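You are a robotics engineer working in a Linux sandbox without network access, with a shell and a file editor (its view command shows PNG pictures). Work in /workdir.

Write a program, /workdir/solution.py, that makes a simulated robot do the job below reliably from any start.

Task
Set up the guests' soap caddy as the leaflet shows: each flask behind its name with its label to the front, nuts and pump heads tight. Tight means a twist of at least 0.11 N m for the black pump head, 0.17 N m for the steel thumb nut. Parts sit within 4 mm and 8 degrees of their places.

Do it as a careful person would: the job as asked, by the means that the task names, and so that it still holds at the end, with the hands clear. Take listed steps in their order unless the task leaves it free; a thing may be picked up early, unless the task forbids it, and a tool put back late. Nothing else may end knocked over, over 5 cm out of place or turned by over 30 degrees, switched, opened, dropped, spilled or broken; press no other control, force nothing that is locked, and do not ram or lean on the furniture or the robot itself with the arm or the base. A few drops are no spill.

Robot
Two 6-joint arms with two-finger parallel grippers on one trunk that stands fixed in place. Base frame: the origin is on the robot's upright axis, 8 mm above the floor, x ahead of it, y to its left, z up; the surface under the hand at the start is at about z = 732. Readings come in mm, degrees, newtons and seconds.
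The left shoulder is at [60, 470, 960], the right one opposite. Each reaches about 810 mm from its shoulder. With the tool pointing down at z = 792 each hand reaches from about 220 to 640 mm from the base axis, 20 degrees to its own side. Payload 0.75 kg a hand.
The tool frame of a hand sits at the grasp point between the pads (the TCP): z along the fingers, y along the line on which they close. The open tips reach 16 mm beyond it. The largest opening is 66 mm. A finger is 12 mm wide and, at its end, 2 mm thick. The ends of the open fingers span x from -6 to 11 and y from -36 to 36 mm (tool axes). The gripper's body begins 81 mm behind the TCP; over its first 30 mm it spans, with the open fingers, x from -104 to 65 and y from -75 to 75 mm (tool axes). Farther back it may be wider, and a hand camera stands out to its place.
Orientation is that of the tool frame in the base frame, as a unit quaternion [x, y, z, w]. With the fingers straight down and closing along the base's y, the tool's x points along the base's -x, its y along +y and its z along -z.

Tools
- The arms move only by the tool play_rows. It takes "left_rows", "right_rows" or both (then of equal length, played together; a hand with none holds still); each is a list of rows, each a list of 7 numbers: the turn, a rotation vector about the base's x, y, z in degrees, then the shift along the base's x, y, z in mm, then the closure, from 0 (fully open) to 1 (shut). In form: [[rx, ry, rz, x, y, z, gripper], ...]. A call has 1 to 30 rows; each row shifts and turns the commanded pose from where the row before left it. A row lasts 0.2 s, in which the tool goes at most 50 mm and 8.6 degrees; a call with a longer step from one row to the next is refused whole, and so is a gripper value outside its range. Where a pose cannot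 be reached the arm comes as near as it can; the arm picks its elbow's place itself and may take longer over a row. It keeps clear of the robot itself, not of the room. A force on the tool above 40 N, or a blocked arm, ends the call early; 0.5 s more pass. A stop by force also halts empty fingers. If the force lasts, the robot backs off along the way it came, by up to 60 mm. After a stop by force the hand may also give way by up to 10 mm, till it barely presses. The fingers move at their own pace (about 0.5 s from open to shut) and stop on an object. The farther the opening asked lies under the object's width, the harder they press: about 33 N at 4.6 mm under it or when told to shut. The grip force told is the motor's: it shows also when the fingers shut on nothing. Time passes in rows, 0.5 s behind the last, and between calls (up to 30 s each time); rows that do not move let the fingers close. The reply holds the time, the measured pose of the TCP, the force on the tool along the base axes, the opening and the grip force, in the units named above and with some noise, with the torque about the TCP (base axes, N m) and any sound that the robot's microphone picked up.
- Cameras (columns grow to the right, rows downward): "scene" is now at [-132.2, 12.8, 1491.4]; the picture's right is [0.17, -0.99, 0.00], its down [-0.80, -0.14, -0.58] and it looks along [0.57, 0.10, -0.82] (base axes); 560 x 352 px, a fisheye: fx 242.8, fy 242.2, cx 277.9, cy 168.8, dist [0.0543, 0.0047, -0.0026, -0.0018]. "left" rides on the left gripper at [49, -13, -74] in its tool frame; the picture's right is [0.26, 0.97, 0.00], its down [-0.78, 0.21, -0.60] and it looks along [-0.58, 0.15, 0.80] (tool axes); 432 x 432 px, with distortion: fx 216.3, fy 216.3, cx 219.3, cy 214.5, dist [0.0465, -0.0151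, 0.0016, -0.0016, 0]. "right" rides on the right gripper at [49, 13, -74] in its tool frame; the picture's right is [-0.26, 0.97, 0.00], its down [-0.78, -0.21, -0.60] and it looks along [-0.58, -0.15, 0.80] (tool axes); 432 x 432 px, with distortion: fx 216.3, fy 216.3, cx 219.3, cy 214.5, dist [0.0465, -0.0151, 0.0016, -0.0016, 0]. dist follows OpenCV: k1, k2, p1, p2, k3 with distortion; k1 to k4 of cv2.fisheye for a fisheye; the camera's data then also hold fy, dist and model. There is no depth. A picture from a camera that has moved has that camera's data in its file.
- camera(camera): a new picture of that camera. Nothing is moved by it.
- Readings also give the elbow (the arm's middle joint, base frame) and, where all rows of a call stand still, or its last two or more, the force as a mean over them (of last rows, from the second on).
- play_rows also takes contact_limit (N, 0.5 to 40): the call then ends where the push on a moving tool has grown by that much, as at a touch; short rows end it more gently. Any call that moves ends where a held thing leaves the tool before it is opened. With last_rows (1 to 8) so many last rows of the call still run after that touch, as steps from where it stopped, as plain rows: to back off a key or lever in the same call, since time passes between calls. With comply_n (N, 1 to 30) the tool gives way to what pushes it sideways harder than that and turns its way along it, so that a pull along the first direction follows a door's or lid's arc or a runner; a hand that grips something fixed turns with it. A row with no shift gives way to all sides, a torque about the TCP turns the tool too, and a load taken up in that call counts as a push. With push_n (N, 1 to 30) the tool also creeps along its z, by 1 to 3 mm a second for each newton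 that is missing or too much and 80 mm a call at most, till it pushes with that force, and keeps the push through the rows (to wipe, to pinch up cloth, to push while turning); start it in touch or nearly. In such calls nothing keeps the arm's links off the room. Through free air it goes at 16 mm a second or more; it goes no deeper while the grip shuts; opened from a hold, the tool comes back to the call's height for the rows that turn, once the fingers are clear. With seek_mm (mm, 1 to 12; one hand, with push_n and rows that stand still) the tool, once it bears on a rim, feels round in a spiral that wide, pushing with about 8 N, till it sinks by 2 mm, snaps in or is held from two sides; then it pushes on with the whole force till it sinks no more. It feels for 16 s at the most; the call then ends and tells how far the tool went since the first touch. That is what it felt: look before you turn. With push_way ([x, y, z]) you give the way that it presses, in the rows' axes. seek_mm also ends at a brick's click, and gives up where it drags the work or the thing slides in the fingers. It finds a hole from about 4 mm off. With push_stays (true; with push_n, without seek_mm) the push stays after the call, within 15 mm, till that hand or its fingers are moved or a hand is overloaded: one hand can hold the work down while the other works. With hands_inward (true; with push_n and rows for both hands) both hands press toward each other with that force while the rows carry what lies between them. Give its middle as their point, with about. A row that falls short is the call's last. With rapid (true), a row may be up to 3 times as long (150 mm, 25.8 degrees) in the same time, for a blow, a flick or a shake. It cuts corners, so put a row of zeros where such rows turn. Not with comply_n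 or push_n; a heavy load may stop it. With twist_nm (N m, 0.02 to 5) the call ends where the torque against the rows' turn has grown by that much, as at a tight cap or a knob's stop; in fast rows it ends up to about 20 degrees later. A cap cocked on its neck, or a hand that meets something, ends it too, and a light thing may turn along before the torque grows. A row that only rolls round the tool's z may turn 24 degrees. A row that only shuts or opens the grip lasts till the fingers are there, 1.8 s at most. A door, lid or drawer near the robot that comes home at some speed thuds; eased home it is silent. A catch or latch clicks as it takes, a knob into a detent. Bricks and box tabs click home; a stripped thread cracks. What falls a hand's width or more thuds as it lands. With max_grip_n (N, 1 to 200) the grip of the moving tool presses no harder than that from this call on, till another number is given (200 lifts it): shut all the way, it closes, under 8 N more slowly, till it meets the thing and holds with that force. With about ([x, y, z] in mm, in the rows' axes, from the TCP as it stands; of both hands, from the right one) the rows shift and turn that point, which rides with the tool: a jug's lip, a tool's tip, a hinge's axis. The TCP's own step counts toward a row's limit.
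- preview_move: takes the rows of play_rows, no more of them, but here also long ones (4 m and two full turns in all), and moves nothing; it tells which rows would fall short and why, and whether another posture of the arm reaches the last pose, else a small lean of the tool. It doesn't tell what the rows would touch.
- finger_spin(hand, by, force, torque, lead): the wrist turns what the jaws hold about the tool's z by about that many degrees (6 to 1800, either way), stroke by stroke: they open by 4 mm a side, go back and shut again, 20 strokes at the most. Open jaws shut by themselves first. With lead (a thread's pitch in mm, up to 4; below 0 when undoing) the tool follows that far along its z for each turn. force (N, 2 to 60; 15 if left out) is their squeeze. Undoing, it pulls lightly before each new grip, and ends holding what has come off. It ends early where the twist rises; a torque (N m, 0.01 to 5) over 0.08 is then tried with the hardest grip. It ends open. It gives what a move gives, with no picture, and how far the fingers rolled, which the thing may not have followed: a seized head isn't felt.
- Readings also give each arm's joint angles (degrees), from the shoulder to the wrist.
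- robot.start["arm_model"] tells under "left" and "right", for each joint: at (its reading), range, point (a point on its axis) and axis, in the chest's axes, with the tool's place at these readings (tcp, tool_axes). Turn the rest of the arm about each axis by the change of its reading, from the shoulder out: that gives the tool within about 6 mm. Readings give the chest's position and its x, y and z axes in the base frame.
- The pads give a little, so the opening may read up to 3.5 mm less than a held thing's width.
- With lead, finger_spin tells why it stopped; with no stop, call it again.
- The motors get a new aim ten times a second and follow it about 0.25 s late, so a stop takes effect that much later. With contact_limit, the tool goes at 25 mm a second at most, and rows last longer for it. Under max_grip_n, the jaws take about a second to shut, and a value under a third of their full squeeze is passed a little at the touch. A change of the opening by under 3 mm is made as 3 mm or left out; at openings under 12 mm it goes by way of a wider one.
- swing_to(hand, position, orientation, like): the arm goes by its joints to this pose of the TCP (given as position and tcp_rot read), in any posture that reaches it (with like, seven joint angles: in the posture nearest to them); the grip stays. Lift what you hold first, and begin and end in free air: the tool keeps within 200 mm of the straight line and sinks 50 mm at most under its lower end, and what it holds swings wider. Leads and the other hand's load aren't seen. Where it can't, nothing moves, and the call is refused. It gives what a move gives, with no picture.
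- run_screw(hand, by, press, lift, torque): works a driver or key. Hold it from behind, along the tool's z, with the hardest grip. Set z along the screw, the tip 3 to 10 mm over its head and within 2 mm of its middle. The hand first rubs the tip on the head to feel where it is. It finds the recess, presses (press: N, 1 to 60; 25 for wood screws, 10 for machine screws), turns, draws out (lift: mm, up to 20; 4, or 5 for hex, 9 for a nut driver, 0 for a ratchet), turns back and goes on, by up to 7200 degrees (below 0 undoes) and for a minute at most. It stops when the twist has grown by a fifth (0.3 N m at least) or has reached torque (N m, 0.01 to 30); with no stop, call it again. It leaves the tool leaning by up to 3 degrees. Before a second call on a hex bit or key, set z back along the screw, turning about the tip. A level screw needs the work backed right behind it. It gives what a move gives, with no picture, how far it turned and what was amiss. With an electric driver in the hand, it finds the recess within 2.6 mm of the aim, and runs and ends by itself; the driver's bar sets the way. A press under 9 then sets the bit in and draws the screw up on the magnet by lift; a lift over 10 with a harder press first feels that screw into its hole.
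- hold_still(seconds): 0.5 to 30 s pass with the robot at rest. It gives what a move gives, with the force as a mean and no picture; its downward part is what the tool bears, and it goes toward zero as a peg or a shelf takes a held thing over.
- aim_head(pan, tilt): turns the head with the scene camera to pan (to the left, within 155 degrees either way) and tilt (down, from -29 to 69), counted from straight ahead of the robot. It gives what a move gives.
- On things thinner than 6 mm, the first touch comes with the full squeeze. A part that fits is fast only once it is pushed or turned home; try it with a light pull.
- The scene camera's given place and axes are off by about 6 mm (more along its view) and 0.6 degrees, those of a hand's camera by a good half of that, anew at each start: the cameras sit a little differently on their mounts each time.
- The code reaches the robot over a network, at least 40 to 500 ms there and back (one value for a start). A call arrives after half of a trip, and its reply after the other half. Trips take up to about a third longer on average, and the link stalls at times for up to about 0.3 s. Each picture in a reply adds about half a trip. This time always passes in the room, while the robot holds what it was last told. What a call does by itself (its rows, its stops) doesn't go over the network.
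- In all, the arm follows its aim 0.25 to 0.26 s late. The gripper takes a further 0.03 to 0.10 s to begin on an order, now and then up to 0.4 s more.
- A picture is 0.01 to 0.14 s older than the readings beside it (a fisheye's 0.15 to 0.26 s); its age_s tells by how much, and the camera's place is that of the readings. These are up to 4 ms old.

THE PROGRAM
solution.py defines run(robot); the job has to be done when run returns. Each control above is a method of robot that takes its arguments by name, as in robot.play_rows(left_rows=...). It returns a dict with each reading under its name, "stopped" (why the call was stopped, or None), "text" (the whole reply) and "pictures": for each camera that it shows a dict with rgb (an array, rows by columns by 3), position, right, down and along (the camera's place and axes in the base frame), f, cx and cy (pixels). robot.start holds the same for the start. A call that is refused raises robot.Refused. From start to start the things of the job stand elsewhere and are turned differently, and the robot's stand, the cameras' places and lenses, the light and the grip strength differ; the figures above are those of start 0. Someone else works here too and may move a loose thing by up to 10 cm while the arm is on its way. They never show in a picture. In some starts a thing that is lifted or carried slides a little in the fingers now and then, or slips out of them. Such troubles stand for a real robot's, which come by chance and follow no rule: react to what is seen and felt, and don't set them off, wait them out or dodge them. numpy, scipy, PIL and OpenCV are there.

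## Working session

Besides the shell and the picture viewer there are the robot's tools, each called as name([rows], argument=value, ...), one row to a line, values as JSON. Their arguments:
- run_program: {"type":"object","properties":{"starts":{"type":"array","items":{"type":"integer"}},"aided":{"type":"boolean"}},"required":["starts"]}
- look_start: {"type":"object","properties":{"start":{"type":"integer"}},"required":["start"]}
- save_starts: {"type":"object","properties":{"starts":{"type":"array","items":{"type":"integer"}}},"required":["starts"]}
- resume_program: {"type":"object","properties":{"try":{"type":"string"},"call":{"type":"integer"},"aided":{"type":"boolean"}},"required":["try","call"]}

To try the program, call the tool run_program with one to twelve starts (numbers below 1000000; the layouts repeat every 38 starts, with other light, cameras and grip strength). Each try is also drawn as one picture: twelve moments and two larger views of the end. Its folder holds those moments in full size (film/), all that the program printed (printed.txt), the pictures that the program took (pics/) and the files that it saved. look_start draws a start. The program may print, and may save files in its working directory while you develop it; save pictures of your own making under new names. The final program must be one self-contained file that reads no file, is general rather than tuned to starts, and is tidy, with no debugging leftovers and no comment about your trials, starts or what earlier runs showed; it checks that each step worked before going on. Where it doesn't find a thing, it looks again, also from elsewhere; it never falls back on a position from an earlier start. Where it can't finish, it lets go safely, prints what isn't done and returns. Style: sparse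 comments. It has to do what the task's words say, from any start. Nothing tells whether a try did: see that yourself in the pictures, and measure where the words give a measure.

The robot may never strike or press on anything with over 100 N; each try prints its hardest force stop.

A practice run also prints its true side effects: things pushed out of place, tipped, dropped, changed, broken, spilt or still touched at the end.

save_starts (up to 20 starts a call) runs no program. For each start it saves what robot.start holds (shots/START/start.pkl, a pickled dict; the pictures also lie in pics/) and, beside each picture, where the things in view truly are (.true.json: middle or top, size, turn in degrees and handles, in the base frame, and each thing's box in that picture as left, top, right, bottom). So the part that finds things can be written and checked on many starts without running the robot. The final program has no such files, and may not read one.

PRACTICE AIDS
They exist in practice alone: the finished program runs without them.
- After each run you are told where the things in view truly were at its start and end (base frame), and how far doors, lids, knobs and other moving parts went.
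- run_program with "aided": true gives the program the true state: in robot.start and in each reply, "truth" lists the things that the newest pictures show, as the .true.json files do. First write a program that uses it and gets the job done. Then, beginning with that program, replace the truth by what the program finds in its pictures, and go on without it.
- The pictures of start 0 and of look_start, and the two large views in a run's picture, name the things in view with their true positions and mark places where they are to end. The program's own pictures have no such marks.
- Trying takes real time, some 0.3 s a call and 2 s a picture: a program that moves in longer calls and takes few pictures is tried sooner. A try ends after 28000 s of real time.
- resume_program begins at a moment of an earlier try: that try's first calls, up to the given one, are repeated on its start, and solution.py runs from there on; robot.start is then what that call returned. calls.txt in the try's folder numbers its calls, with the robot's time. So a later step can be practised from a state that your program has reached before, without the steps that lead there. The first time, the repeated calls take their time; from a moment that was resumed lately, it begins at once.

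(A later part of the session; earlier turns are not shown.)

View /workdir/pics/m.png

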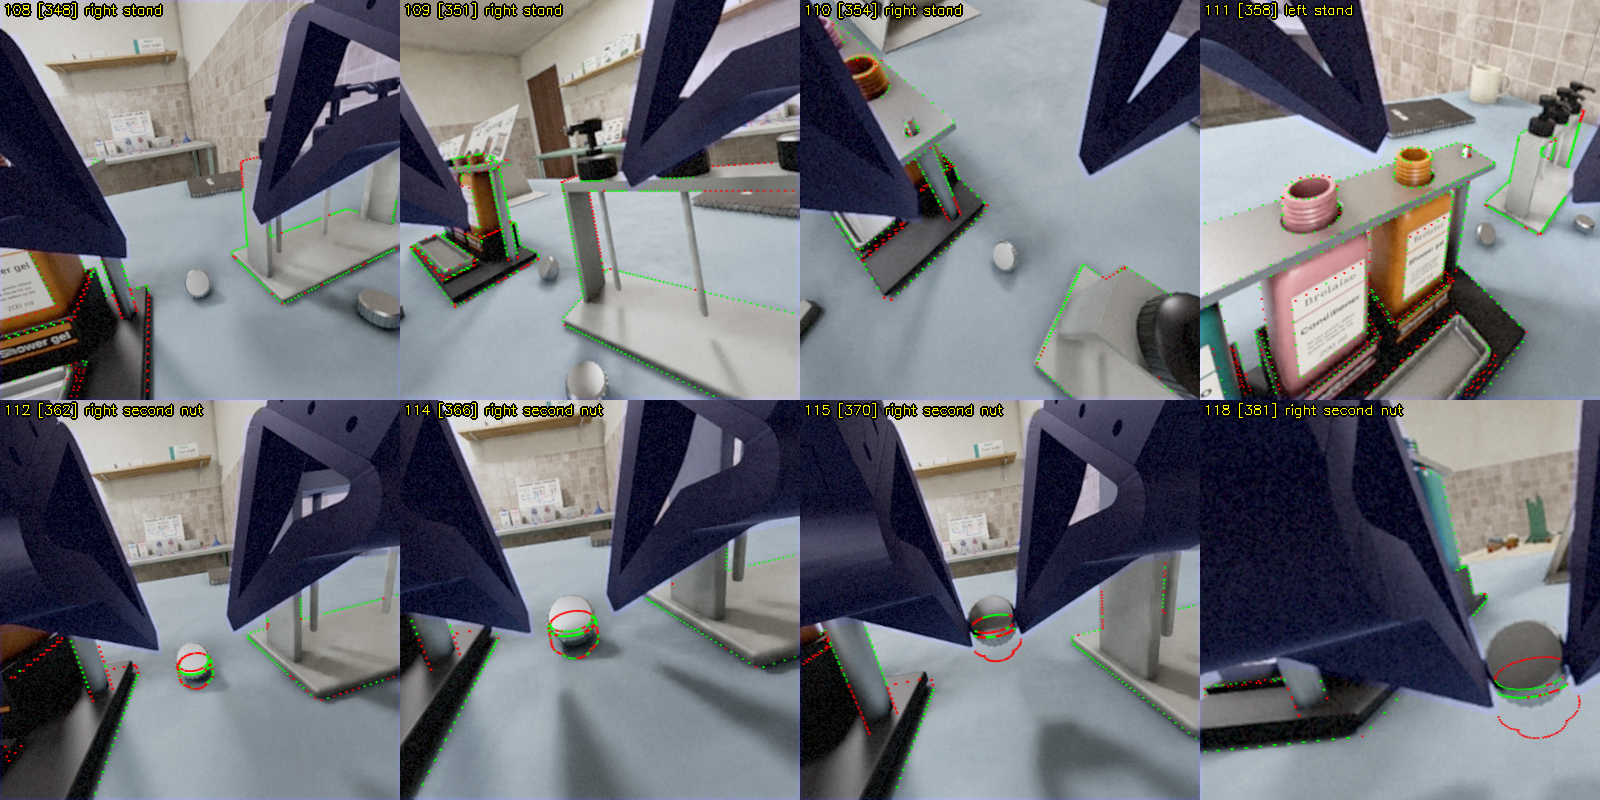

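```bash
cd /workdir; cat src/47_plans.py src/45_room.py
```

```text
# ---------------------------------------------------------------- choosing grips

# width: between the pads; opening: of the jaws around it; tips: height of the fingertips on the part.
# Heights over its seat: lift, from where it comes straight down; entry, where it can catch; inside, where it is past that.
Handling = namedtuple("Handling", "width opening tips lift entry inside", defaults=(0, 0, 0))
HANDLING = {"dish": Handling(1.5, 17.5, 4.8, 26, 5.5, 2.2), "flask": Handling(23, 43, 126.5, 56, 34.5, 29),
            "plate": Handling(42, 53, -3, 40, 21, 11.5), "nut": Handling(23, 37, 4.5, 25, 3, 1.5),
            "pump": Handling(31.5, 44, 4.5, 118, 8, 4), "pump's top": Handling(21, 34, 38.5),
            "pump's tube": Handling(3.5, 22, -35), "plate's holes": Handling(37, 56, 0)}
Grip = namedtuple("Grip", "hand handling lean tool")
# aside: the displacements that take the part out from under something before it is lifted.
Move = namedtuple("Move", "cost grip holder local final aside", defaults=(BLOCKED, None, None, None, False, [np.eye(4)]))
LEANS = (0, 10, 20, 30, 38, 45, 52, -10, -20, -30, -38)
FLAT_LEANS = (60, 70, 80, 90, 105, 120, 135, -50, -65, -80, -95, -115)
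UPTURNED_LEANS = (160, 180, -135, -142)
APPROACH = 56
NOZZLE = np.linspace((0, -12, 43), (0, -28, 40), 6)
bulk_for = functools.cache(Bulk)


def kind(name):
    return name.split()[-1]


def lift_from(holder, name):
    return 28 if holder in ("table", "rest") else HANDLING[kind(name)].lift


def backed(tool, distance):
    return tool @ shift(0, 0, -distance)


def hold_at(point, bearing, lean):
    """A tool pose that points toward the bearing as it leans, with its lowest fingertip corner level with the point."""
    rise = max((16 - PAD[2]) * np.cos(lean * RAD) + 5.5 * abs(np.sin(lean * RAD)), 5.5)
    return shift(point + rise * UP) @ spin(bearing) @ turn(0, -lean, 0) @ DOWNWARD @ shift(-PAD)


def holds(part):
    """Tool poses in the part's frame, with their leans, extra costs and the piece that is gripped."""
    tips = HANDLING[part].tips
    if part == "dish":
        for x, y, higher, bearing, lean in itertools.product((-35, 0, 35), (-17.3, 17.3), (0, 2.7), (0, 180), LEANS):
            yield hold_at(vec(x, y, tips + higher), bearing, lean), lean, abs(x) / 15 + higher / 2, part
    elif part == "plate":
        for x, aslant, bearing, lean in itertools.product((-20, 0, 20), (-20, -14, -8, 0, 8, 14, 20), (0, 180), LEANS):
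            slanted = shift(x, 0, 3) @ turn(aslant, 0, 0) @ shift(0, 0, -3 - 0.27 * abs(aslant))
            yield slanted @ hold_at(tips * UP, bearing, lean), lean, abs(x) / 5 + abs(aslant) / 6, part
            if not aslant:
                yield hold_at(vec(x, 0, 2.8), bearing, lean), lean, abs(x) / 5 + 4, part
        for x, height, bearing, lean in itertools.product((-31, 31), (-1, 2.8), (90, 270), (0, 10, -10, 20, -20, 30, -30)):
            yield hold_at(vec(x, 0, height), bearing, lean), lean, 2 + height / 2 + abs(lean) / 15, "plate's holes"
    else:
        for bearing, lean in itertools.product(range(0, 360, 15), LEANS + FLAT_LEANS + UPTURNED_LEANS * (part == "nut")):
            yield hold_at(tips * UP * (part != "nut" or abs(lean) < 110), bearing, lean), lean, (lean < 0) / 2, part
            if part == "pump":
                yield hold_at(HANDLING["pump's top"].tips * UP, bearing, lean), lean, (lean < 0) / 2 + 1, "pump's top"
            for lower in (0, 30) if part == "pump" and abs(lean) > 75 else ():
                yield hold_at((HANDLING["pump's tube"].tips - lower) * UP, bearing, lean), lean, 3 + lower / 30, "pump's tube"


def tipped(seat, grip, offset):
    """The dish over its seat with one corner low, the one across from the fingers and away from the shoulder."""
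    corner = -np.sign(vec(apply(inverse(seat), SHOULDER[grip.hand])[0], grip.tool[1, 3], 0))
    return shift(offset * corner + 5 * UP) @ turn(-10 * corner[1], 3 * corner[0], 0)


def overhang(grip):
    """How far the fingertips reach below the upright part."""
    return max(-apply(grip.tool, box((-2, 9), grip.handling.width / 2, (16,)))[:, 2].min(), 0)


def nozzle_gap(tool, opening):
    """Between a pump's nozzle and the fingers of a tool that is given in the pump's frame."""
    fingers = bulk_for(opening).planes[len(HAND):]
    return (fingers[..., :3] @ apply(inverse(tool), NOZZLE).T + fingers[..., 3:]).max(1).min() - 3


@functools.cache
def ways_to_hold(name):
    """Grips with their costs."""
    found = []
    for tool, lean, cost, piece in holds(kind(name)):
        handling = HANDLING[piece]
        planes, own = bulk_for(handling.opening).planes, apply(inverse(tool), POINTS[name][::3])
        if name in FLASKS + PUMPS and (planes[..., :3] @ own.T + planes[..., 3:]).max(1).min() < 1:
            continue
        if name in PUMPS:
            gap = min(nozzle_gap(backed(tool, k), handling.opening) for k in (0, 15, 30, 45))
            if gap < 3.5 or nozzle_gap(tool, handling.width) < 1.5:
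                continue
            cost += max(9 - gap, 0) / 8
        cost += (lean / 40) ** 2 if lean in LEANS else 2.2 + abs(lean) / 40
        found += [(cost, Grip(hand, handling, lean, tool)) for hand in HANDS]
    return found


def ranked(options):
    return sorted((option for option in options if option[0] < BLOCKED), key=lambda option: option[0])


def some(options, count):
    """The best of the ranked options and a sample of the rest."""
    return options[:count] + options[count::len(options) // count + 1]


def vacant(world, pose, but=None):
    return all(norm(world.pose(name)[:3, 3] - pose[:3, 3]) > 20 for name in world.things() if name != but)


def cheaper(*moves):
    return min(moves, key=lambda move: move.cost)


def seats_of(task):
    """A pump's nozzle ends as it was set on; it faces the front as on the leaflet wherever a grip allows that."""
    yaws = [(0, yaw) for yaw in task.yaws] + [(15 + abs(k) / 60, k) for k in range(-160, 181, 20) if task.parts == PUMPS]
    return [Move(cost, None, task.holder, task.local @ spin(yaw), True) for cost, yaw in yaws]


class Planner:
    """Finds a grip that takes a part from where it is to its seat, or else to a place in between."""

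    def __init__(self, world, name, held=None, shunned=()):
        self.world, self.name, self.room = world, name, Room(world, [name])
        self.exits, self.leeway = ([], 4 + overhang(held) * (name not in PUMPS)) if held else (self.ways_out(), 0)
        options = [(cost + shunned.count(grip[:3]), grip) for cost, grip in ways_to_hold(name)]
        self.first = [(0, held)] if held else self.usable(self.exits, options)

    def ways_out(self):
        """The part's present place, with the ways that free it."""
        world, is_pump = self.world, self.name in PUMPS
        here, pose = Move(0, None, world.parent[self.name], world.local[self.name]), world.pose(self.name)
        own = apply(pose, POINTS[self.name])
        above = self.room.points[self.room.heights > own[:, 2].min() + 17]
        overhead, around, found = cKDTree(above[:, :2]), cKDTree(above), []
        if here.holder not in ("table", "rest") or overhead.query(own[:, :2])[0].min() > 5:
            return [here]

        def caught(points):
            return enclosed(SHAPES["stand"][2:], world.pose("stand"), points).sum() if "stand" in world.local else 0

        rise, margin = (7, 18) if is_pump else (3, 8)
        first_gap = around.query(own + rise * UP)[0].min()
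        for bearing, veer in itertools.product(range(0, 360, 15), (0,) if is_pump else (0, -0.5, 0.5, -1, 1)):
            way = apply(spin(bearing + heading(pose[:3, 2]) * is_pump), (1, 0, 0))
            # It is not sure on which side of a near thing a pump's tube lies, so that is drawn out lengthwise.
            cost, aside = abs(veer) / 2 + 10 * np.sin(bearing * RAD) ** 2 * (is_pump and first_gap < 8), []
            for distance in range(0, 160, 4):
                aside.append(nudged(pose, np.r_[veer * distance * UP, distance * way + rise * UP]) @ inverse(pose))
                moved = apply(aside[-1], own)
                gap = around.query(moved, distance_upper_bound=20)[0].min()
                cost += 0.08 + max(12 - gap, 0) / 40 + 3 * (gap < min(first_gap - 1.5, 5) or caught(moved) > caught(own))
                if cost > 25 or abs(veer) * distance > 30:
                    break
                if overhead.query(moved[:, :2], distance_upper_bound=20)[0].min() > margin:
                    found.append(here._replace(cost=cost, aside=aside))
                    break
        return ranked(found)[:6] or [here._replace(cost=25)]

    def reaching(self, place, options):
        """Adds to each grip's cost that of reaching a place with it. Also gives tool poses that have to be clear."""
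        pose, final = self.world.pose(place.holder) @ place.local, kind(self.name) * place.final
        costs, grips = zip(*options)
        tools = pose @ np.array([tipped(pose, grip, 3) @ grip.tool if final == "dish" else grip.tool for grip in grips])
        back, left = APPROACH * (not final or final in THREADS), np.array([grip.hand == "left" for grip in grips])

        def strain(poses):
            result = np.zeros(len(poses))
            result[left], result[~left] = self.world.strain("left", poses[left]), self.world.strain("right", poses[~left])
            return result

        lifted = raised(place.aside[-1] @ tools, lift_from(place.holder, self.name))
        costs = 2 * sum(map(strain, (tools, lifted, backed(tools, back)))) + costs + place.cost + BLOCKED * (tools[:, 2, 2] > 0)
        if final == "dish":
            costs += strain(pose @ np.array([tipped(pose, grip, 9) @ grip.tool for grip in grips])).clip(0, 4)
        if final == "plate":
            costs += (np.maximum(np.abs(tools[:, 2, 1]) / RAD - 8, 0) / 2.5) ** 2
            costs += [BLOCKED * (grip.handling != HANDLING["plate"] or overhang(grip) > 16) for grip in grips]
        if final in THREADS:
            costs += np.minimum(strain(pose @ spin(-45) @ inverse(pose) @ tools), 0.5 if final == "pump" else 3)
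        return costs, np.stack([tools, raised(place.aside[-1] @ tools, 25), backed(tools, back / 2)], axis=1)

    def crowded(self, cost, grip, tools):
        """On the dish's wall the jaws also need room to shut, or they would take the caddy's rim along."""
        shutting = [(grip.handling.width + 4, tools[0])] * (self.name == "dish")
        for opening, tool in [(grip.handling.opening, tool) for tool in tools] + shutting:
            if cost < BLOCKED:
                cost += self.room.crowding(bulk_for(opening), raised(tool, self.leeway))
        return cost

    def usable(self, places, options):
        """The grips that work at one of the places, the cheapest first."""
        costs, tools = map(np.array, zip(*[self.reaching(place, options) for place in places]))
        return ranked((min(self.crowded(costs[i, k], grip, tools[i, k]) for i in np.argsort(costs[:, k])[:3]), grip)
                      for k, (_, grip) in enumerate(options))

    def direct(self, places, options, bound=BLOCKED):
        """The cheapest move to one of the places with one of the grips."""
        move = Move(bound)
        for place in places if options else ():
            costs, tools = self.reaching(place, options)
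            for k in some(sorted(np.nonzero(costs < move.cost)[0], key=costs.item), 25):
                if costs[k] < move.cost:
                    grip = options[k][1]
                    move = cheaper(move, place._replace(cost=self.crowded(costs[k], grip, tools[k]), grip=grip))
        return move

    def by_way_of(self, stops, last, move):
        """A move to a stop from which one of the last grips goes on, if both are cheaper than the given move."""
        legs = [(self.reaching(stop, self.first)[0].min(), self.reaching(stop._replace(cost=0), last)[0].min(), stop)
                for stop in some(stops, 400)]
        for least, rest, stop in some(ranked((there + onward, onward, stop) for there, onward, stop in legs), 60):
            there = self.direct([stop] * int(least < move.cost), self.first, move.cost - rest - 0.3)
            if there.grip:
                onward = self.direct([stop._replace(cost=0)], last, move.cost - there.cost)
                move = there._replace(cost=there.cost + onward.cost) if onward.grip else move
        return move

    def best(self, seats):
        lying = tilt_of(self.world.pose(self.name)) > 45
        if lying:
            seats = seats + [stop._replace(cost=stop.cost + 2) for stop in some(self.stops(), 40)]
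        move = self.direct(seats, self.first)
        if not self.first or move.cost < min(self.first[0][0], 6 * lying) + 3 + 3 * lying:
            return move
        last = self.usable(seats, [option for option in ways_to_hold(self.name) if option[0] < 5])
        if last and not lying:
            move = self.by_way_of(self.stops(), last, move)
        if last and kind(self.name) in LYING and (lying or move.cost > 15):
            move = self.by_way_of(self.free_spots(LYING[kind(self.name)]), last, move)
        if not move.grip and self.name in NUTS and tilt_of(self.world.pose(self.name)) > 135:
            slanted = [(0, grip) for _, grip in ways_to_hold(self.name) if grip.lean == 135]
            move = self.by_way_of(self.free_spots(TUMBLED_NUT[1:2]), slanted, move)
        return move

    def stops(self):
        """Where the part can be left upright for a while."""
        world, name = self.world, self.name
        if name == "plate" and "rest" in world.local:
            return [Move(4, None, "rest", shift(0, y, REST_TOP) @ spin(yaw)) for y in (0, -12, 12, -18, 18)
                    for yaw in (0, 180)] + self.free_spots([np.eye(4)])
        if name not in PUMPS:
            return self.free_spots([np.eye(4)])
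        return [Move(2, None, task.holder, task.local @ spin(yaw)) for task in STEPS[-1] for yaw in range(0, 360, 20)
                if vacant(world, world.pose(task.holder) @ task.local, name)]

    def free_spots(self, attitudes):
        """Places on the bare table, which cost more far away and close to other things."""
        tree, here, found = cKDTree(self.room.points[::3, :2]), self.world.pose(self.name)[:2, 3], []
        yaws = range(0, 360, 45)
        for x, y in itertools.product(range(250, 580, 40), range(-600, 601, 40)):
            if cv2.pointPolygonTest(self.world.table_edge, (x, y), True) > 90:
                for attitude, yaw in itertools.product(attitudes, yaws):
                    spot = shift(x, y, 0) @ spin(yaw) @ attitude
                    gap = tree.query(apply(spot, POINTS[self.name][::7])[:, :2], distance_upper_bound=60)[0].min()
                    if gap > 20:
                        found.append(Move(2.5 + max(55 - gap, 0) / 15 + norm(here - (x, y)) / 600, None, "table", spot))
        return ranked(found)


def best_stroke(world, name, options, wanted):
    """Of the grips with costs, the one that turns the part best clockwise, and how far it can."""
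    room, pose, known = Room(world, [name]), world.pose(name), {}

    def possible(grip, angle):
        tool = spin(-angle) @ grip.tool
        key = (*grip[:3], round(heading(tool[:3, 1]) / 7.5) % 48)
        if key not in known:
            tools = [backed(pose @ tool, k) for k in (0, APPROACH / 2, APPROACH)]
            known[key] = (all(world.strain(grip.hand, at) < 0.9 for at in tools[::2])
                          and all(room.crowding(bulk_for(grip.handling.opening), at) < 1.5 for at in tools))
        return known[key]

    strokes = []
    for cost, grip in options:
        angle = next((k for k in np.arange(0, 250, 7.5) if not possible(grip, k)), 250) - 7.5
        strokes.append(((min(angle, wanted) + angle / 1000) / (1.5 + cost), grip, min(angle, wanted)))
    return max(strokes, key=lambda stroke: stroke[0])[1:]
# ---------------------------------------------------------------- room to move

def surface_points(solids, spacing=5):
    rng, points = np.random.default_rng(0), []
    for solid in solids:
        hull = ConvexHull(solid.points)
        found = [np.linspace(a, b, int(norm(a - b) / 2) + 2) for a, b in solid.ends]
        for corners in solid.points[hull.simplices]:
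            area = norm(np.cross(corners[1] - corners[0], corners[2] - corners[0])) / 2
            found.append(rng.dirichlet((1, 1, 1), int(area / spacing ** 2)) @ corners)
        found = np.concatenate(found)
        for hole in solid.holes:
            found = found[(found @ hole.planes[:, :3].T + hole.planes[:, 3]).max(1) > 0.01]
        points.append(found[np.unique(np.round(found / spacing), axis=0, return_index=True)[1]])
    return np.concatenate(points)


class Bulk:
    """Convex pieces in the tool's frame, each with the distance that it should keep from things."""

    def __init__(self, opening, load=None):
        pieces = [(solid.points, 15) for solid in HAND]
        for side in (-1, 1):
            tip, joint = box((-2, 9), (0, 2), (16,)), box((-6.5, 11.5), (1.5, 6.5), (3,))
            knuckle = box((-22, 21), (6, 25), (-40,))
            for points, want in ((np.r_[tip, joint], 2), (np.r_[joint, knuckle], 6),
                                 (np.r_[knuckle, box(27.5, (7, 26.5), (-79, -50))], 10)):
                pieces.append(((points + [0, opening / 2, 0]) * [1, side, 1], want))
        if load is not None:
            pieces.append((load, 12))
        planes = [np.unique(ConvexHull(points).equations.round(4), axis=0) for points, _ in pieces]
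        self.planes = np.array([np.resize(k, (max(map(len, planes)), 4)) for k in planes], np.float32)
        self.corners = np.array([np.resize(points, (16, 3)) for points, _ in pieces])
        self.want = vec(*[want for _, want in pieces])


def hand_points(tool, opening):
    fingers = [(FINGER_POINTS + [0, opening / 2, 0]) * [1, side, 1] for side in (-1, 1)]
    return apply(tool, np.concatenate([HAND_POINTS, *fingers]))


def arm_points(hand, tool, opening):
    frames = arm_frames(hand, joints_for(hand, tool))
    return np.r_[hand_points(tool, opening), apply(frames[2], FOREARM_POINTS)]


POINTS = {name: surface_points(solids) for name, solids in SHAPES.items()}
CORNERS = {name: box(*zip(points.min(0), points.max(0))) for name, points in POINTS.items()}
HAND_POINTS, FINGER_POINTS = surface_points(HAND, 12), surface_points(FINGERS[1])
FOREARM_POINTS = surface_points([Solid(box(60, 60, (-40, FOREARM)))], 20)
# The edge of the robot's own platform, with the distance that the arms keep from it.
PLATFORM_POINTS = surface_points([Solid(box((130, 184), 610, (765, 842)))], 8)


class Room:
    """What a hand has to keep clear of."""

    def __init__(self, world, without=(), more=()):
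        clouds = [apply(world.pose(name), POINTS[name]) for name in world.things() if name not in without]
        points = np.concatenate([PLATFORM_POINTS, *clouds, *more])
        self.points = points[np.argsort(points[:, 2])].astype(np.float32)
        self.heights, self.floor = self.points[:, 2].copy(), world.pose("table")[2, 3]

    def gaps(self, bulk, tool):
        corners = apply(tool, bulk.corners)
        gaps = corners[..., 2].min(1) - self.floor
        near = self.points[np.searchsorted(self.heights, np.float32(self.floor + gaps.min() - 40)):]
        low, high = corners.min((0, 1)) - 40, corners.max((0, 1)) + 40
        near = near[(near[:, 1] > low[1]) & (near[:, 1] < high[1]) & (near[:, 0] > low[0]) & (near[:, 0] < high[0])]
        planes = (bulk.planes @ inverse(tool)).astype(np.float32)
        return np.minimum(gaps, (planes[..., :3] @ near.T + planes[..., 3:]).max(1).min(1, initial=40))

    def crowding(self, bulk, tool, extra=0):
        gaps = self.gaps(bulk, tool)
        grazing = np.maximum(5 - gaps[:len(HAND)], 0).sum() / 2
        return BLOCKED if gaps.min() < 0 else np.sum(np.maximum(1 - gaps / (bulk.want + extra), 0) ** 2) * 3 + grazing


def route(world, room, bulk, hand, goal):
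    """Joint angles along a clear way to a tool pose, by a lazily checked road map; None if there is none."""
    rng, scale, start = np.random.default_rng(0), vec(9, 9, 6, 3.5, 3.5, 1.6), world.pose(hand)
    nodes = [world.joints_at(hand, start), world.joints_at(hand, goal)]
    vias = [raised(end, height) for end in (start, goal) for height in (30, 70, 120, 180, 250)]
    vias += [end @ shift(0, 0, -back) for end in (start, goal) for back in (40, 100)]
    for share in np.clip(rng.uniform(-0.3, 1.3, 50), 0, 1):
        between = world.tool_at(hand, nodes[0] + share * (nodes[1] - nodes[0]))
        vias.append(shift(rng.uniform((-130, -80, 0), (50, 80, 240))) @ between)
    vias = [world.within_reach(hand, via) for via in vias]
    nodes = np.array(nodes + [world.joints_at(hand, via) for via in vias if world.strain(hand, via) < BLOCKED])
    lengths = norm((nodes[:, None] - nodes) * scale, axis=2)
    tight = np.array([0, 0] + [room.crowding(bulk, world.tool_at(hand, q), 18) for q in nodes[2:]])
    costs, checked = lengths + 40 + 30 * (tight[:, None] + tight), {}

    def between(i, j, stride):
        return np.linspace(nodes[i], nodes[j], int(lengths[i, j] / stride) + 2)[1:]

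    for _ in range(600):
        before, path = dijkstra(costs, indices=0, return_predecessors=True)[1], [1]
        while path[0] != 0:
            path.insert(0, before[path[0]])
        edges = list(zip(path, path[1:]))
        fresh = [edge for edge in edges if frozenset(edge) not in checked]
        if not fresh:
            clear = all(checked[frozenset(edge)] < BLOCKED for edge in edges)
            return np.concatenate([between(*edge, 45) for edge in edges]) if clear else None
        (i, j), total = fresh[0], 0
        for q in rng.permutation(between(i, j, 22)[:-1]):
            total += room.crowding(bulk, world.tool_at(hand, q), 18)
            if total >= BLOCKED:
                break
        checked[frozenset((i, j))] = total
        costs[i, j] = costs[j, i] = costs[i, j] + 60 * total
    return None
```

```bash
cd /workdir; cat src/50_arms.py
```

```text
# ---------------------------------------------------------------- moving an arm

TOUCH = 9  # An upward force in N that the joints' friction does not reach.


class Setback(Exception):
    """A step did not work and has to be tried anew."""


def lead_for(hand, joints, way):
    """How far each joint's command has to lead it, against friction and weight, to move it this way."""
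    frames = arm_frames(hand, joints)
    load = (frames[4][:2, 3] + frames[6][:2, 3]) / 2
    friction = vec(0.13, 0.47 + 0.00165 * norm(load - frames[0][:2, 3]), 0.3, 0.15, 0.22, 0.1)
    return friction * (np.sign(way) - vec(0, 1, 1, 0, 0, 0))


class Arm:
    def __init__(self, rig, hand):
        self.rig, self.world, self.hand = rig, rig.world, hand
        self.lead, self.closure = lead_for(hand, self.joints, 0), 0.0

    @property
    def tool(self):
        return self.world.pose(self.hand)

    @property
    def opening(self):
        return self.rig.readings[self.hand + "_grip_width"]

    @property
    def squeeze(self):
        return self.rig.readings[self.hand + "_grip_force"]

    @property
    def twist(self):
        return self.rig.readings[self.hand + "_torque"][2]

    @property
    def pressure(self):
        return self.rig.readings[self.hand + "_wrist_force"][2]

    @property
    def joints(self):
        return joints_for(self.hand, self.world.reading[self.hand])

    def play(self, steps, **options):
        rows = [[*map(float, step), self.closure] for step in steps]
        for first in range(0, len(rows), 30):
            stopped = self.rig.call("play_rows", **{self.hand + "_rows": rows[first:first + 30]}, **options)
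            if stopped:
                self.lead = np.zeros(6)
                return stopped
        return None

    def open_to(self, opening, **options):
        self.closure = float(np.clip(1 - opening / FULL_OPENING, 0, 1))
        self.play(np.zeros((3, 6)), **options)

    def drive(self, targets, pace=30.0, care=0.9, touching=False, **options):
        """Moves through joint angles, leading each joint by its friction. Tells why it stopped early."""
        joints, lead, steps = self.joints, self.lead, []

        def advance(start, change, stride):
            step = step_between(*[arm_frames(self.hand, k)[-1] for k in (start, start + change)])
            count = int(max(norm(step[3:]) / stride, norm(step[:3]) / min(8, stride / 2))) + 1
            steps.extend([step / count] * count)

        for target in targets:
            if target[2] < min(JOINT_LOW[2] - 12, joints[2]):
                raise Setback(f"the {self.hand} hand cannot reach so far")
            change = wrap(target - joints)
            slack = (lead_for(self.hand, target, change) - lead) * care * (np.abs(change) > 0.02)
            early = slack * (np.abs(slack).max() > 0.45 and not touching)
            if early.any():
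                advance(joints + lead, early, 35)
            advance(joints + lead + early, change + slack - early, pace)
            joints, lead = joints + change, lead + slack
        stopped = self.play(steps + [np.zeros(6)] * 2, **options)
        if not stopped:
            short = wrap(joints - self.joints)
            self.lead = lead + short
            if not touching:
                moved = ((change - short) * np.sign(change) > 0.05) & (np.abs(change) > 0.02)
                low, high, moving = (lead_for(self.hand, joints, way) for way in (-1, 1, change))
                self.lead = np.where(moved, moving, np.clip(self.lead, low, high))
        return stopped

    def follow(self, path, **options):
        return self.drive([self.world.joints_at(self.hand, tool) for tool in path], **options)

    def miss(self, goal, point):
        """The turn that is missing to the goal, and the shift of a point in the tool's frame."""
        return np.r_[step_between(self.tool, goal)[:3], apply(goal, point) - apply(self.tool, point)]

    def trim(self, goal, point, sink=0.0, **options):
        """A fine move of a point toward the upright through its goal. The shoulder, which sticks most, only ever sinks."""
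        weights, joints, step = vec(0.5, 0.5, 2, 3, 3, 0.1 + bool(sink)), self.joints, self.miss(goal, point)
        gain = np.linalg.solve(twists(apply(self.tool, point)), joint_twists(arm_frames(self.hand, joints)))
        solver = np.linalg.pinv(gain * vec(1, bool(sink), 0, 1, 1, 1) * weights[:, None], 1e-4) * weights
        return self.drive([joints + solver @ np.r_[0.85 * step[:5], -sink]], care=0.8, **options)

    def lower(self, goal, point, entry, until):
        """Sinks a point toward its goal in short steps, each aimed anew. Tells whether it got low enough."""
        heights, waits = [-self.miss(goal, point)[5]], 0
        while len(heights) < 25 and heights[-1] > until:
            steps = 3 if heights[-1] < entry + 4 else 7
            if self.pressure > TOUCH or len(heights) > steps and heights[-1 - steps] - heights[-1] < 2:
                self.lead[1] += 0.3 * (1 if self.pressure > TOUCH else steps)
                break
            aiming = waits < 3 and entry + 1.5 < heights[-1] < entry + 7 and norm(self.miss(goal, point)[2:5]) > 0.9
            stopped = self.trim(goal, point, 0 if aiming else 2.7)
            if stopped:
                raise Setback(stopped)
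            if aiming:
                heights, waits = [], waits + 1
            heights.append(-self.miss(goal, point)[5])
            self.rig.tried("step", self.miss(goal, point))
        return heights[-1] <= until

    def seat(self, goal, point):
        """Takes a point that is past the entry down to the bottom, and wiggles it where it sticks."""
        for k in range(14):
            height = -self.miss(goal, point)[5]
            if height < 5:
                self.follow([raised(goal, -2)], pace=6, care=0.7, touching=True)
                return
            if self.pressure > TOUCH:
                self.trim(shift(apply(spin(137.5 * k), (3, 0, 0))) @ goal, point, touching=True)
            else:
                self.follow([raised(goal, max(height - 8, 2))], pace=6, care=0.7)
            self.rig.tried("step", np.r_[self.miss(goal, point), self.pressure])
        self.relax()

    def relax(self):
        """Stops pressing."""
        joints = self.joints
        lead = np.clip(self.lead, lead_for(self.hand, joints, -1), lead_for(self.hand, joints, 1))
        lead = (lead + lead_for(self.hand, joints, 0)) / 2
        step, self.lead = step_between(*[arm_frames(self.hand, joints + k)[-1] for k in (self.lead, lead)]), lead
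        self.play([step / 3] * 3)

    def settle(self, goal, point, within, tries=4):
        """Brings a point of the tool's frame over its place at the goal."""
        for _ in range(tries):
            miss = self.miss(goal, point)
            if norm(miss[3:]) > 3 or norm(miss[:2]) > 1.2:
                stopped = self.follow([goal], care=0.85)
            elif norm(miss[2:5]) > within:
                stopped = self.trim(goal, point)
            else:
                return
            if stopped:
                raise Setback(stopped)
            if self.pressure > TOUCH:
                goal = raised(goal, max(2 - self.miss(goal, point)[5], 0))
                self.follow([goal], care=0.85)


GOOD_FIT = 0.38


def support(match):
    return (match.score - GOOD_FIT) * match.length ** 0.5


def fits(name, match):
    """Whether a match shows the thing; None if it is out of view. A nut's lower edges fade into its shadow."""
    return bool(match.score > GOOD_FIT - 0.08 * (name in NUTS)) if match.length > 20 else None


def play_of(name):
    """A nut is too light to swing between the pads, and too small for a picture to tell its tilt."""
    return np.repeat([0.3 if name in NUTS else 1, 1], 3)


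def park_pose(hand):
    return shift(270, 410 * SIDE[hand], 1090) @ DOWNWARD


def other(hand):
    return HANDS[hand == "left"]


class Rig:
    """The robot, its latest readings and what is known of the world."""

    def __init__(self, robot):
        self.robot, self.world, self.readings, self.mounts = robot, World(), {}, dict(CAMERA_MOUNT)
        self.note(robot.start)
        self.arms = {hand: Arm(self, hand) for hand in HANDS}

    def note(self, readings):
        self.readings = readings
        for hand in HANDS:
            turned = Rotation.from_quat(readings[hand + "_tcp_rot"]).as_rotvec(degrees=True)
            self.world.read(hand, shift(readings[hand + "_position"]) @ turn(turned))

    def call(self, control, **arguments):
        self.note(getattr(self.robot, control)(**arguments))
        return self.readings["stopped"]

    def snap(self, camera):
        return Picture(camera, self.robot.camera(camera=camera)["pictures"][camera], self.readings)

    def load(self, hand):
        return next(iter(self.world.children(hand)), None)

    def travel(self, hand, goal):
        world, arm, partner, load = self.world, self.arms[hand], self.arms[other(hand)], self.load(hand)
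        if norm(step_between(arm.tool, goal)) < 12:
            return
        room = Room(world, [load], [arm_points(partner.hand, partner.tool, partner.opening)])
        bulk = Bulk(arm.opening, apply(world.local[load], CORNERS[load]) if load else None)
        way = route(world, room, bulk, hand, goal)
        if way is None:
            raise Setback(f"no clear way for the {hand} hand")
        stopped = arm.drive(way, pace=25 if load else 35)
        if stopped:
            raise Setback(stopped)

    def park(self, *hands):
        for hand in hands:
            if norm(step_between(self.arms[hand].tool, park_pose(hand))) > 40:
                self.travel(hand, park_pose(hand))

    def vantages(self, hand, points, subject=None):
        """Poses of a free hand from which its camera sees the points, with costs and directions of view."""
        world, partner, middle = self.world, self.arms[other(hand)], np.mean(points, axis=0)
        room = Room(world, more=[arm_points(partner.hand, raised(partner.tool, k), FULL_OPENING) for k in (0, -50)])
        bulk, bodies = bulk_for(FULL_OPENING), self.bodies(hand, subject)[bool(subject):]
        for turned, lean, distance in itertools.product(range(-120, 121, 20), (0, 20, 35, 50, 62), (130, 170, 220, 280, 360)):
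            bearing = heading(middle - SHOULDER[hand]) + turned
            tool = shift(middle) @ spin(bearing) @ turn(0, -lean, 0) @ DOWNWARD @ shift(0.2 * distance - 32, 0, -distance)
            cost = world.strain(hand, tool)
            if cost < 1.5 and room.gaps(bulk, tool).min() > 30 and abs(backed(tool, HAND_LENGTH)[1, 3]) < 640:
                eye = apply(tool, CAMERA_MOUNT[hand][:3, 3])
                hidden = cast(bodies, eye, unit(points - eye))[0] < norm(points - eye, axis=1) - 10
                cost += 4 * hidden.mean() + distance / 120 + abs(lean - 45) / 50 + (turned / 90) ** 2
                yield cost, hand, tool, unit(middle - eye)

    def bodies(self, camera, *first):
        names = sorted(self.world.things(), key=lambda name: name not in first)
        bodies = [(SHAPES[name], self.world.pose(name)) for name in names] + [(PLATFORM, np.eye(4))]
        for hand, arm in self.arms.items():
            if hand != camera:
                frames = arm_frames(hand, joints_for(hand, arm.tool))
                bodies += finger_bodies(arm.tool, arm.opening) + [(HAND, arm.tool), (LINK, frames[1]), (LINK, frames[2])]
        return bodies

    def picture(self, camera):
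        picture = self.snap(camera)
        if camera in HANDS:
            self.align(picture)
            picture.cover(finger_bodies(self.world.pose(camera), self.arms[camera].opening), 3)
        else:
            self.world.place("scene camera", picture.pose, (0.6, 0.6, 0.6, 5, 5, 8))
        return picture

    def align(self, picture):
        if picture.camera in HANDS:
            self.world.read(picture.camera, picture.given_pose @ inverse(self.mounts[picture.camera]))
        picture.pose = self.world.pose(picture.camera + " camera")

    def recalled(self, pictures):
        """Goes through earlier pictures, with the arms in the filter put where they were for each."""
        latest = self.readings
        for picture in pictures:
            self.note(picture.readings)
            self.align(picture)
            yield picture
        self.note(latest)

    def gauge_camera(self, hand):
        """Finds a hand camera's place on its mount from the fingers in its picture."""
        world, name = self.world, hand + " camera"
        picture = self.snap(hand)
        self.mounts[hand] = world.local[name] = inverse(world.reading[hand]) @ picture.given_pose
        picture.pose, tool = world.pose(name), world.pose(hand)
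        match = Match(picture, finger_bodies(tool, self.arms[hand].opening), tool, world.doubt(hand, name, tool), 2)
        if match.score > 0.3:
            world.correct(world.relative_gain(hand, name, tool), match.information, match.evidence)
        return match.score > 0.3

    def match(self, picture, name, *borne):
        camera, pose = picture.camera + " camera", self.world.pose(name)
        picture.pose, doubt = self.world.pose(camera), self.world.doubt(name, camera, pose)
        bodies = self.bodies(picture.camera, name, *borne)
        match = Match(picture, bodies, pose, doubt, 1 + len(borne))
        if name == "dish" and self.world.parent[name] == "caddy":
            match.score *= gleam(picture, bodies[1:], match.pose)
        return match

    def accept(self, picture, name, match, weight=1):
        camera = picture.camera + " camera"
        gain = self.world.relative_gain(name, camera, self.world.pose(name))
        self.world.correct(gain, weight * match.information, weight * match.evidence)
        picture.pose = self.world.pose(camera)

    def match_leniently(self, picture, name, *borne):
        """Allows for a slip or a nudge if that makes a thing fit much better."""
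        world, match = self.world, self.match(picture, name, *borne)
        if match.length > 20 and match.score < 0.6 and world.parent[name] in ("table", "rest", *HANDS):
            covariance = world.covariance.copy()
            slip = (2, 7, 1, 2, 0.3, 1.5) if name in ("dish", "plate") else vec(2, 9, 2, 5, 0.3, 6) * play_of(name)
            world.loosen(name, slip if world.parent[name] in HANDS else (0, 0, 4, 7, 7, 0))
            second = self.match(picture, name, *borne)
            if second.score > max(match.score + 0.15, 0.45) and second.length > 0.7 * match.length:
                return second
            world.covariance = covariance
        return match

    def fit(self, picture, name, lenient=True):
        """Corrects a thing's pose by the picture."""
        match = (self.match_leniently if lenient else self.match)(picture, name)
        if fits(name, match):
            self.accept(picture, name, match)
            if name in FLASKS and self.world.parent.get("plate") != "caddy":
                self.world.note_label(name, label_signs(picture, self.bodies(picture.camera, name), name))
        return match

    def look(self, camera, names):
        """Takes a picture, finds the caddy as a whole, since any touch may drag it, and then fits each thing."""
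        picture, matches = self.picture(camera), {}
        if "caddy" in self.world.local:
            whole = matches["whole"] = self.match_leniently(picture, *self.world.family("caddy"))
            if fits("caddy", whole):
                self.accept(picture, "caddy", whole, 0.05)
        return picture, matches | {name: self.fit(picture, name, lenient=name != "caddy") for name in names}
```

```bash
cd /workdir; cat src/40_world.py; cat dev/t_drop.py; cat dev/ed.py; cat dev/off.py
```

```text
# ---------------------------------------------------------------- where everything is

FREE = 1e3
ARM_DOUBT = vec(1, 0.8, 0.8, 3, 1.3, 1.5, 0.5, 0.5, 0.5, 4, 4, 4)
HAND_DOUBT = vec(0.25, 0.25, 0.2, 0.8, 0.8, 0.8)


class World:
    """A Kalman filter over a tree of frames. Each frame has six errors: turns and shifts in its own axes."""

    def __init__(self):
        names = ["table", "scene camera", *SHAPES]
        names += [hand + piece for hand in HANDS for piece in (" joints", " shoulder", "", " camera")]
        self.slot = {name: slice(6 * k, 6 * k + 6) for k, name in enumerate(names)}
        self.covariance = np.zeros((6 * len(names),) * 2)
        self.local, self.parent = {}, {}
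        self.offsets = {hand: np.zeros(6) for hand in HANDS}
        self.reading, self.bent, self.labels, self.table_edge = {}, {}, {}, None
        self.place("table", shift(0, 0, 735), (0.03, 0.03, 0.01, 0.01, 0.01, 12))
        for hand in HANDS:
            self.place(hand + " shoulder", shift(SHOULDER[hand]), ARM_DOUBT[6:])
            self.place(hand + " joints", np.eye(4), ARM_DOUBT[:6], hand + " shoulder")
            self.place(hand, np.eye(4), HAND_DOUBT, hand + " joints")
            self.place(hand + " camera", CAMERA_MOUNT[hand], (0.4, 0.4, 0.4, 2.5, 2.5, 4.5), hand)

    def place(self, name, local, doubt, parent=None):
        slot = self.slot[name]
        self.local[name], self.parent[name] = local, parent
        self.covariance[slot], self.covariance[:, slot] = 0, 0
        self.covariance[slot, slot] = np.diag(np.square(doubt))

    def forget(self, name):
        for child in self.children(name):
            self.forget(child)
        for record in (self.local, self.parent, self.labels):
            record.pop(name, None)

    def state(self):
        return copy.deepcopy(vars(self))

    def restore(self, state):
        vars(self).update(copy.deepcopy(state))

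    def things(self):
        return [name for name in SHAPES if name in self.local]

    def children(self, name):
        return [thing for thing in self.things() if self.parent[thing] == name]

    def family(self, name):
        return [name] + [thing for child in self.children(name) for thing in self.family(child)]

    def pose(self, name, seen_from=None):
        pose = self.pose(self.parent[name]) @ self.local[name] if name else np.eye(4)
        return inverse(self.pose(seen_from)) @ pose if seen_from else pose

    def gain(self, name):
        """The frame's twist for each error."""
        if name is None:
            return np.zeros((6, len(self.covariance)))
        gain, pose = self.gain(self.parent[name]), self.pose(name)
        gain[:, self.slot[name]] = self.bent[name] if name in self.bent else twists(pose[:3, 3], pose[:3, :3])
        return gain

    def relative_gain(self, name, other, frame):
        return np.linalg.solve(twists(frame[:3, 3], frame[:3, :3]), self.gain(name) - self.gain(other))

    def doubt(self, name, other, frame):
        gain = self.relative_gain(name, other, frame)
        return gain @ self.covariance @ gain.T

    def attach(self, name, parent):
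        change = np.eye(len(self.covariance))
        change[self.slot[name]] = self.relative_gain(name, parent, self.pose(name))
        self.covariance = change @ self.covariance @ change.T
        self.local[name], self.parent[name] = self.pose(name, parent), parent

    def note_label(self, flask, signs):
        """Adds up the signs of a label on a flask's four faces, and makes the likeliest face its front."""
        signs = self.labels.get(flask, vec(0.01, 0, 0, 0)) + signs
        face, change, slot = signs.argmax(), np.eye(len(self.covariance)), self.slot[flask]
        change[slot, slot] = np.kron(np.eye(2), spin(-90 * face)[:3, :3])
        self.covariance = change @ self.covariance @ change.T
        self.local[flask], self.labels[flask] = self.local[flask] @ spin(90 * face), np.roll(signs, -face)

    def loosen(self, name, doubt):
        """Allows for an unseen move of a thing: about the pads in the tool's axes if it is held, else in the base's."""
        own, parent = self.pose(name), self.parent[name]
        frame = self.pose(parent) @ shift(PAD) if parent in HANDS else shift(own[:3, 3])
        spread = np.linalg.solve(twists(own[:3, 3], own[:3, :3]), twists(frame[:3, 3], frame[:3, :3])) * doubt
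        roll = vec(0, 0, 2.5 * (name in PUMPS and parent in HANDS), 0, 0, 0)
        self.covariance[self.slot[name], self.slot[name]] += spread @ spread.T + np.diag(roll ** 2)

    def correct(self, gain, information, evidence):
        """Takes in a measurement of gain @ errors, in information form."""
        cross = self.covariance @ gain.T
        weight = cross @ np.linalg.inv(np.eye(len(gain)) + information @ gain @ cross)
        self.covariance -= weight @ information @ cross.T
        self.covariance = (self.covariance + self.covariance.T) / 2
        errors = weight @ evidence
        for name in self.local:
            step = errors[self.slot[name]]
            self.local[name] = self.local[name] @ shift(step[3:]) @ turn(step[:3])
        for hand in HANDS:
            self.offsets[hand] += errors[self.slot[hand + " joints"]]
            self.read(hand, self.reading[hand])

    def pin(self, name, other, local, doubt):
        """Takes in that the thing has this pose in the other's frame, with these doubts along the pose's axes."""
        step = step_between(inverse(local) @ self.pose(name, other), np.eye(4))
        frame = self.pose(other) @ local @ shift(-step[3:])
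        information = np.diag(1 / np.square(doubt))
        self.correct(self.relative_gain(name, other, frame), information, information @ step)

    def read(self, hand, reading):
        """Takes in a new reading; the part of the hand's error that no offset explains changes with the way gone."""
        way = step_between(self.reading.get(hand, reading), reading)
        kept, slot = np.exp(-norm(way[:3]) / 90 - norm(way[3:]) / 300), self.slot[hand]
        self.covariance[slot] *= kept
        self.covariance[:, slot] *= kept
        self.covariance[slot, slot] += np.diag(HAND_DOUBT ** 2) * (1 - kept ** 2)
        self.local[hand] = nudged(np.eye(4), kept * step_between(np.eye(4), self.local[hand]))
        joints = joints_for(hand, reading)
        frames = arm_frames(hand, joints + self.offsets[hand])
        self.local[hand + " joints"] = shift(-SHOULDER[hand]) @ frames[-1] @ inverse(arm_frames(hand, joints)[-1]) @ reading
        self.reading[hand], self.bent[hand + " joints"] = reading, joint_twists(frames)

    def unbent(self, hand, tool):
        return shift(SHOULDER[hand]) @ inverse(self.local[hand + " shoulder"]) @ tool @ inverse(self.local[hand])

    def joints_at(self, hand, tool):
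        """What the joints read when the tool truly has this pose."""
        return joints_for(hand, self.unbent(hand, tool)) - self.offsets[hand]

    def within_reach(self, hand, tool, span=584):
        """The tool pose, drawn toward the shoulder if the wrist is too far from it."""
        wrist = apply(self.unbent(hand, tool), -HAND_LENGTH * UP) - SHOULDER[hand]
        excess = norm(wrist[:2]) - np.sqrt(max(span ** 2 - wrist[2] ** 2, 1))
        return shift(*(-max(excess, 0) * unit(wrist[:2])), 0) @ tool

    def tool_at(self, hand, joints):
        plain = arm_frames(hand, joints + self.offsets[hand])[-1]
        return self.local[hand + " shoulder"] @ shift(-SHOULDER[hand]) @ plain @ self.local[hand]

    def strain(self, hand, tool):
        """A cost that grows near the joints' limits."""
        joints = self.joints_at(hand, tool)
        margin = np.minimum(joints - JOINT_LOW, JOINT_HIGH - joints)
        return np.sum(np.maximum(1 - margin / vec(5, 6, 16, 10, 10, 6), 0) ** 2 + BLOCKED * (margin < 0), axis=-1)
from off import *
j=Off(sys.argv[1],int(sys.argv[2])); name=sys.argv[3]; j.world.forget(name); P=j.tour_pics(); t0=time.time(); j.search(P,name); w=j.world
print([round(float(v),2) for v,_ in j.scores],f'{time.time()-t0:.0f}s'); p=w.pose(name,'table'); print(p[:3,3],rotvec_of(spin(-yaw_of(p))@p),yaw_of(p))
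print([(t['centre'],t['size'],t['yaw']) for t in j.T if KIND.get(t['name'],'?') in name])
def sub(f,a,b):
    import glob
    f=glob.glob('/workdir/src/'+f+'*')[0] if '/' not in f else '/workdir/'+f
    s=open(f).read(); assert s.count(a)==1,(f,s.count(a),a[:60]); open(f,'w').write(s.replace(a,b))
def swap(f,a,b,new):
    """replace from a up to (not including) b"""
    import glob
    f=glob.glob('/workdir/src/'+f+'*')[0] if '/' not in f else '/workdir/'+f
    s=open(f).read(); i=s.index(a); j=s.index(b,i+1) if b else len(s); open(f,'w').write(s[:i]+new+s[j:])
from core import *
def state(run,call=None):
    d=rundir(run); call=call or min(int(f.split('_')[-1][:-4]) for f in glob.glob(d+'/state_*.pkl') if int(f.split('_')[-1][:-4])>20)
    W,A,D=pickle.load(open(d+f'/state_{call}.pkl','rb')); w=World(); w.__dict__.update(W); return w
def why(w,name,n=12,hand=None):
    room=Room(w,[name]); out=[]
    for c,g in ways_to_hold(name):
        if hand and g.hand!=hand: continue
        t=w.pose(name)@g.tool; J=[w.joints_at(g.hand,a) for a in (t,raised(t,28),backed(t,56))]
        m=min(np.minimum(j-JOINT_LOW,JOINT_HIGH-j).min() for j in J); gaps=np.min([room.gaps(bulk_for(g.handling.opening),a) for a in (t,raised(t,25),backed(t,28))],axis=0)
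        out.append((-min(m,3)-min(gaps.min(),3),g.hand,g.lean,g.tool[:3,3],J[0],m,gaps.min(),gaps.argmin()))
    for o in sorted(out,key=lambda k:k[0])[:n]: print(*o[1:5],'margin %.0f gap %.0f piece %d'%o[5:])
class Off(Job):
    def __init__(self,run,call=None):
        d=rundir(run); self.dir=d; cs=sorted(int(f.split('_')[-1][:-4]) for f in glob.glob(d+'/state_*.pkl')); call=call or cs[0]
        self.S=[s for s in loadshots(d+'/shots.pkl') if int(s['tag'][1:].split(']')[0])>call]
        class R: start=self.S[0]['reply']
        super().__init__(R); W,A,D=pickle.load(open(d+f'/state_{call}.pkl','rb')); self.world.__dict__.update(W); self.__dict__.update(D); self.scores=[]; self.txt=[]
    def snap(self,camera): return Picture(camera,self.cur['pic'],self.readings)
    def pics(self,S):
        out=[]
        for s in S: self.cur=s; self.note(s['reply']); out.append(self.picture(s['hand']))
        self.T={t['name']+str(np.round(np.array(t['centre'])/20)):t for s in S for t in s['truth'] or []}.values()
        return out
    def tour_pics(self):
        i=next(k for k,s in enumerate(self.S) if s['hand']=='scene'); j=next((k for k,s in enumerate(self.S) if k>i and (s['tag'].split()[2:] or s['hand']=='scene')),None)
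        return self.pics(self.S[i:j])
    def tried(self,name,v): self.scores.append((v,self.world.pose(name)[:3,3]))
    def search(self,pics,name):
        self.scores=[]; ok=super().search(pics,name); w=self.world
        if not self.scores: return ok
        v,p=max(self.scores,key=lambda k:k[0]); o=[k for k,q in self.scores if norm(p-q)>25]
        c=[tpose(t) for t in self.T if KIND.get(t['name'],'?') in name]; e=min([norm(k[:3,3]-p) for k in c],default=0)
        self.txt.append(f'{name[:2] if name in FLASKS else kind(name)[:2]} {v*100:.0f}'+(f'/{max(o)*100:.0f}' if o else '')+('' if ok else ' NO')+(f' e{e:.0f}' if e>14 else '')); return ok
```

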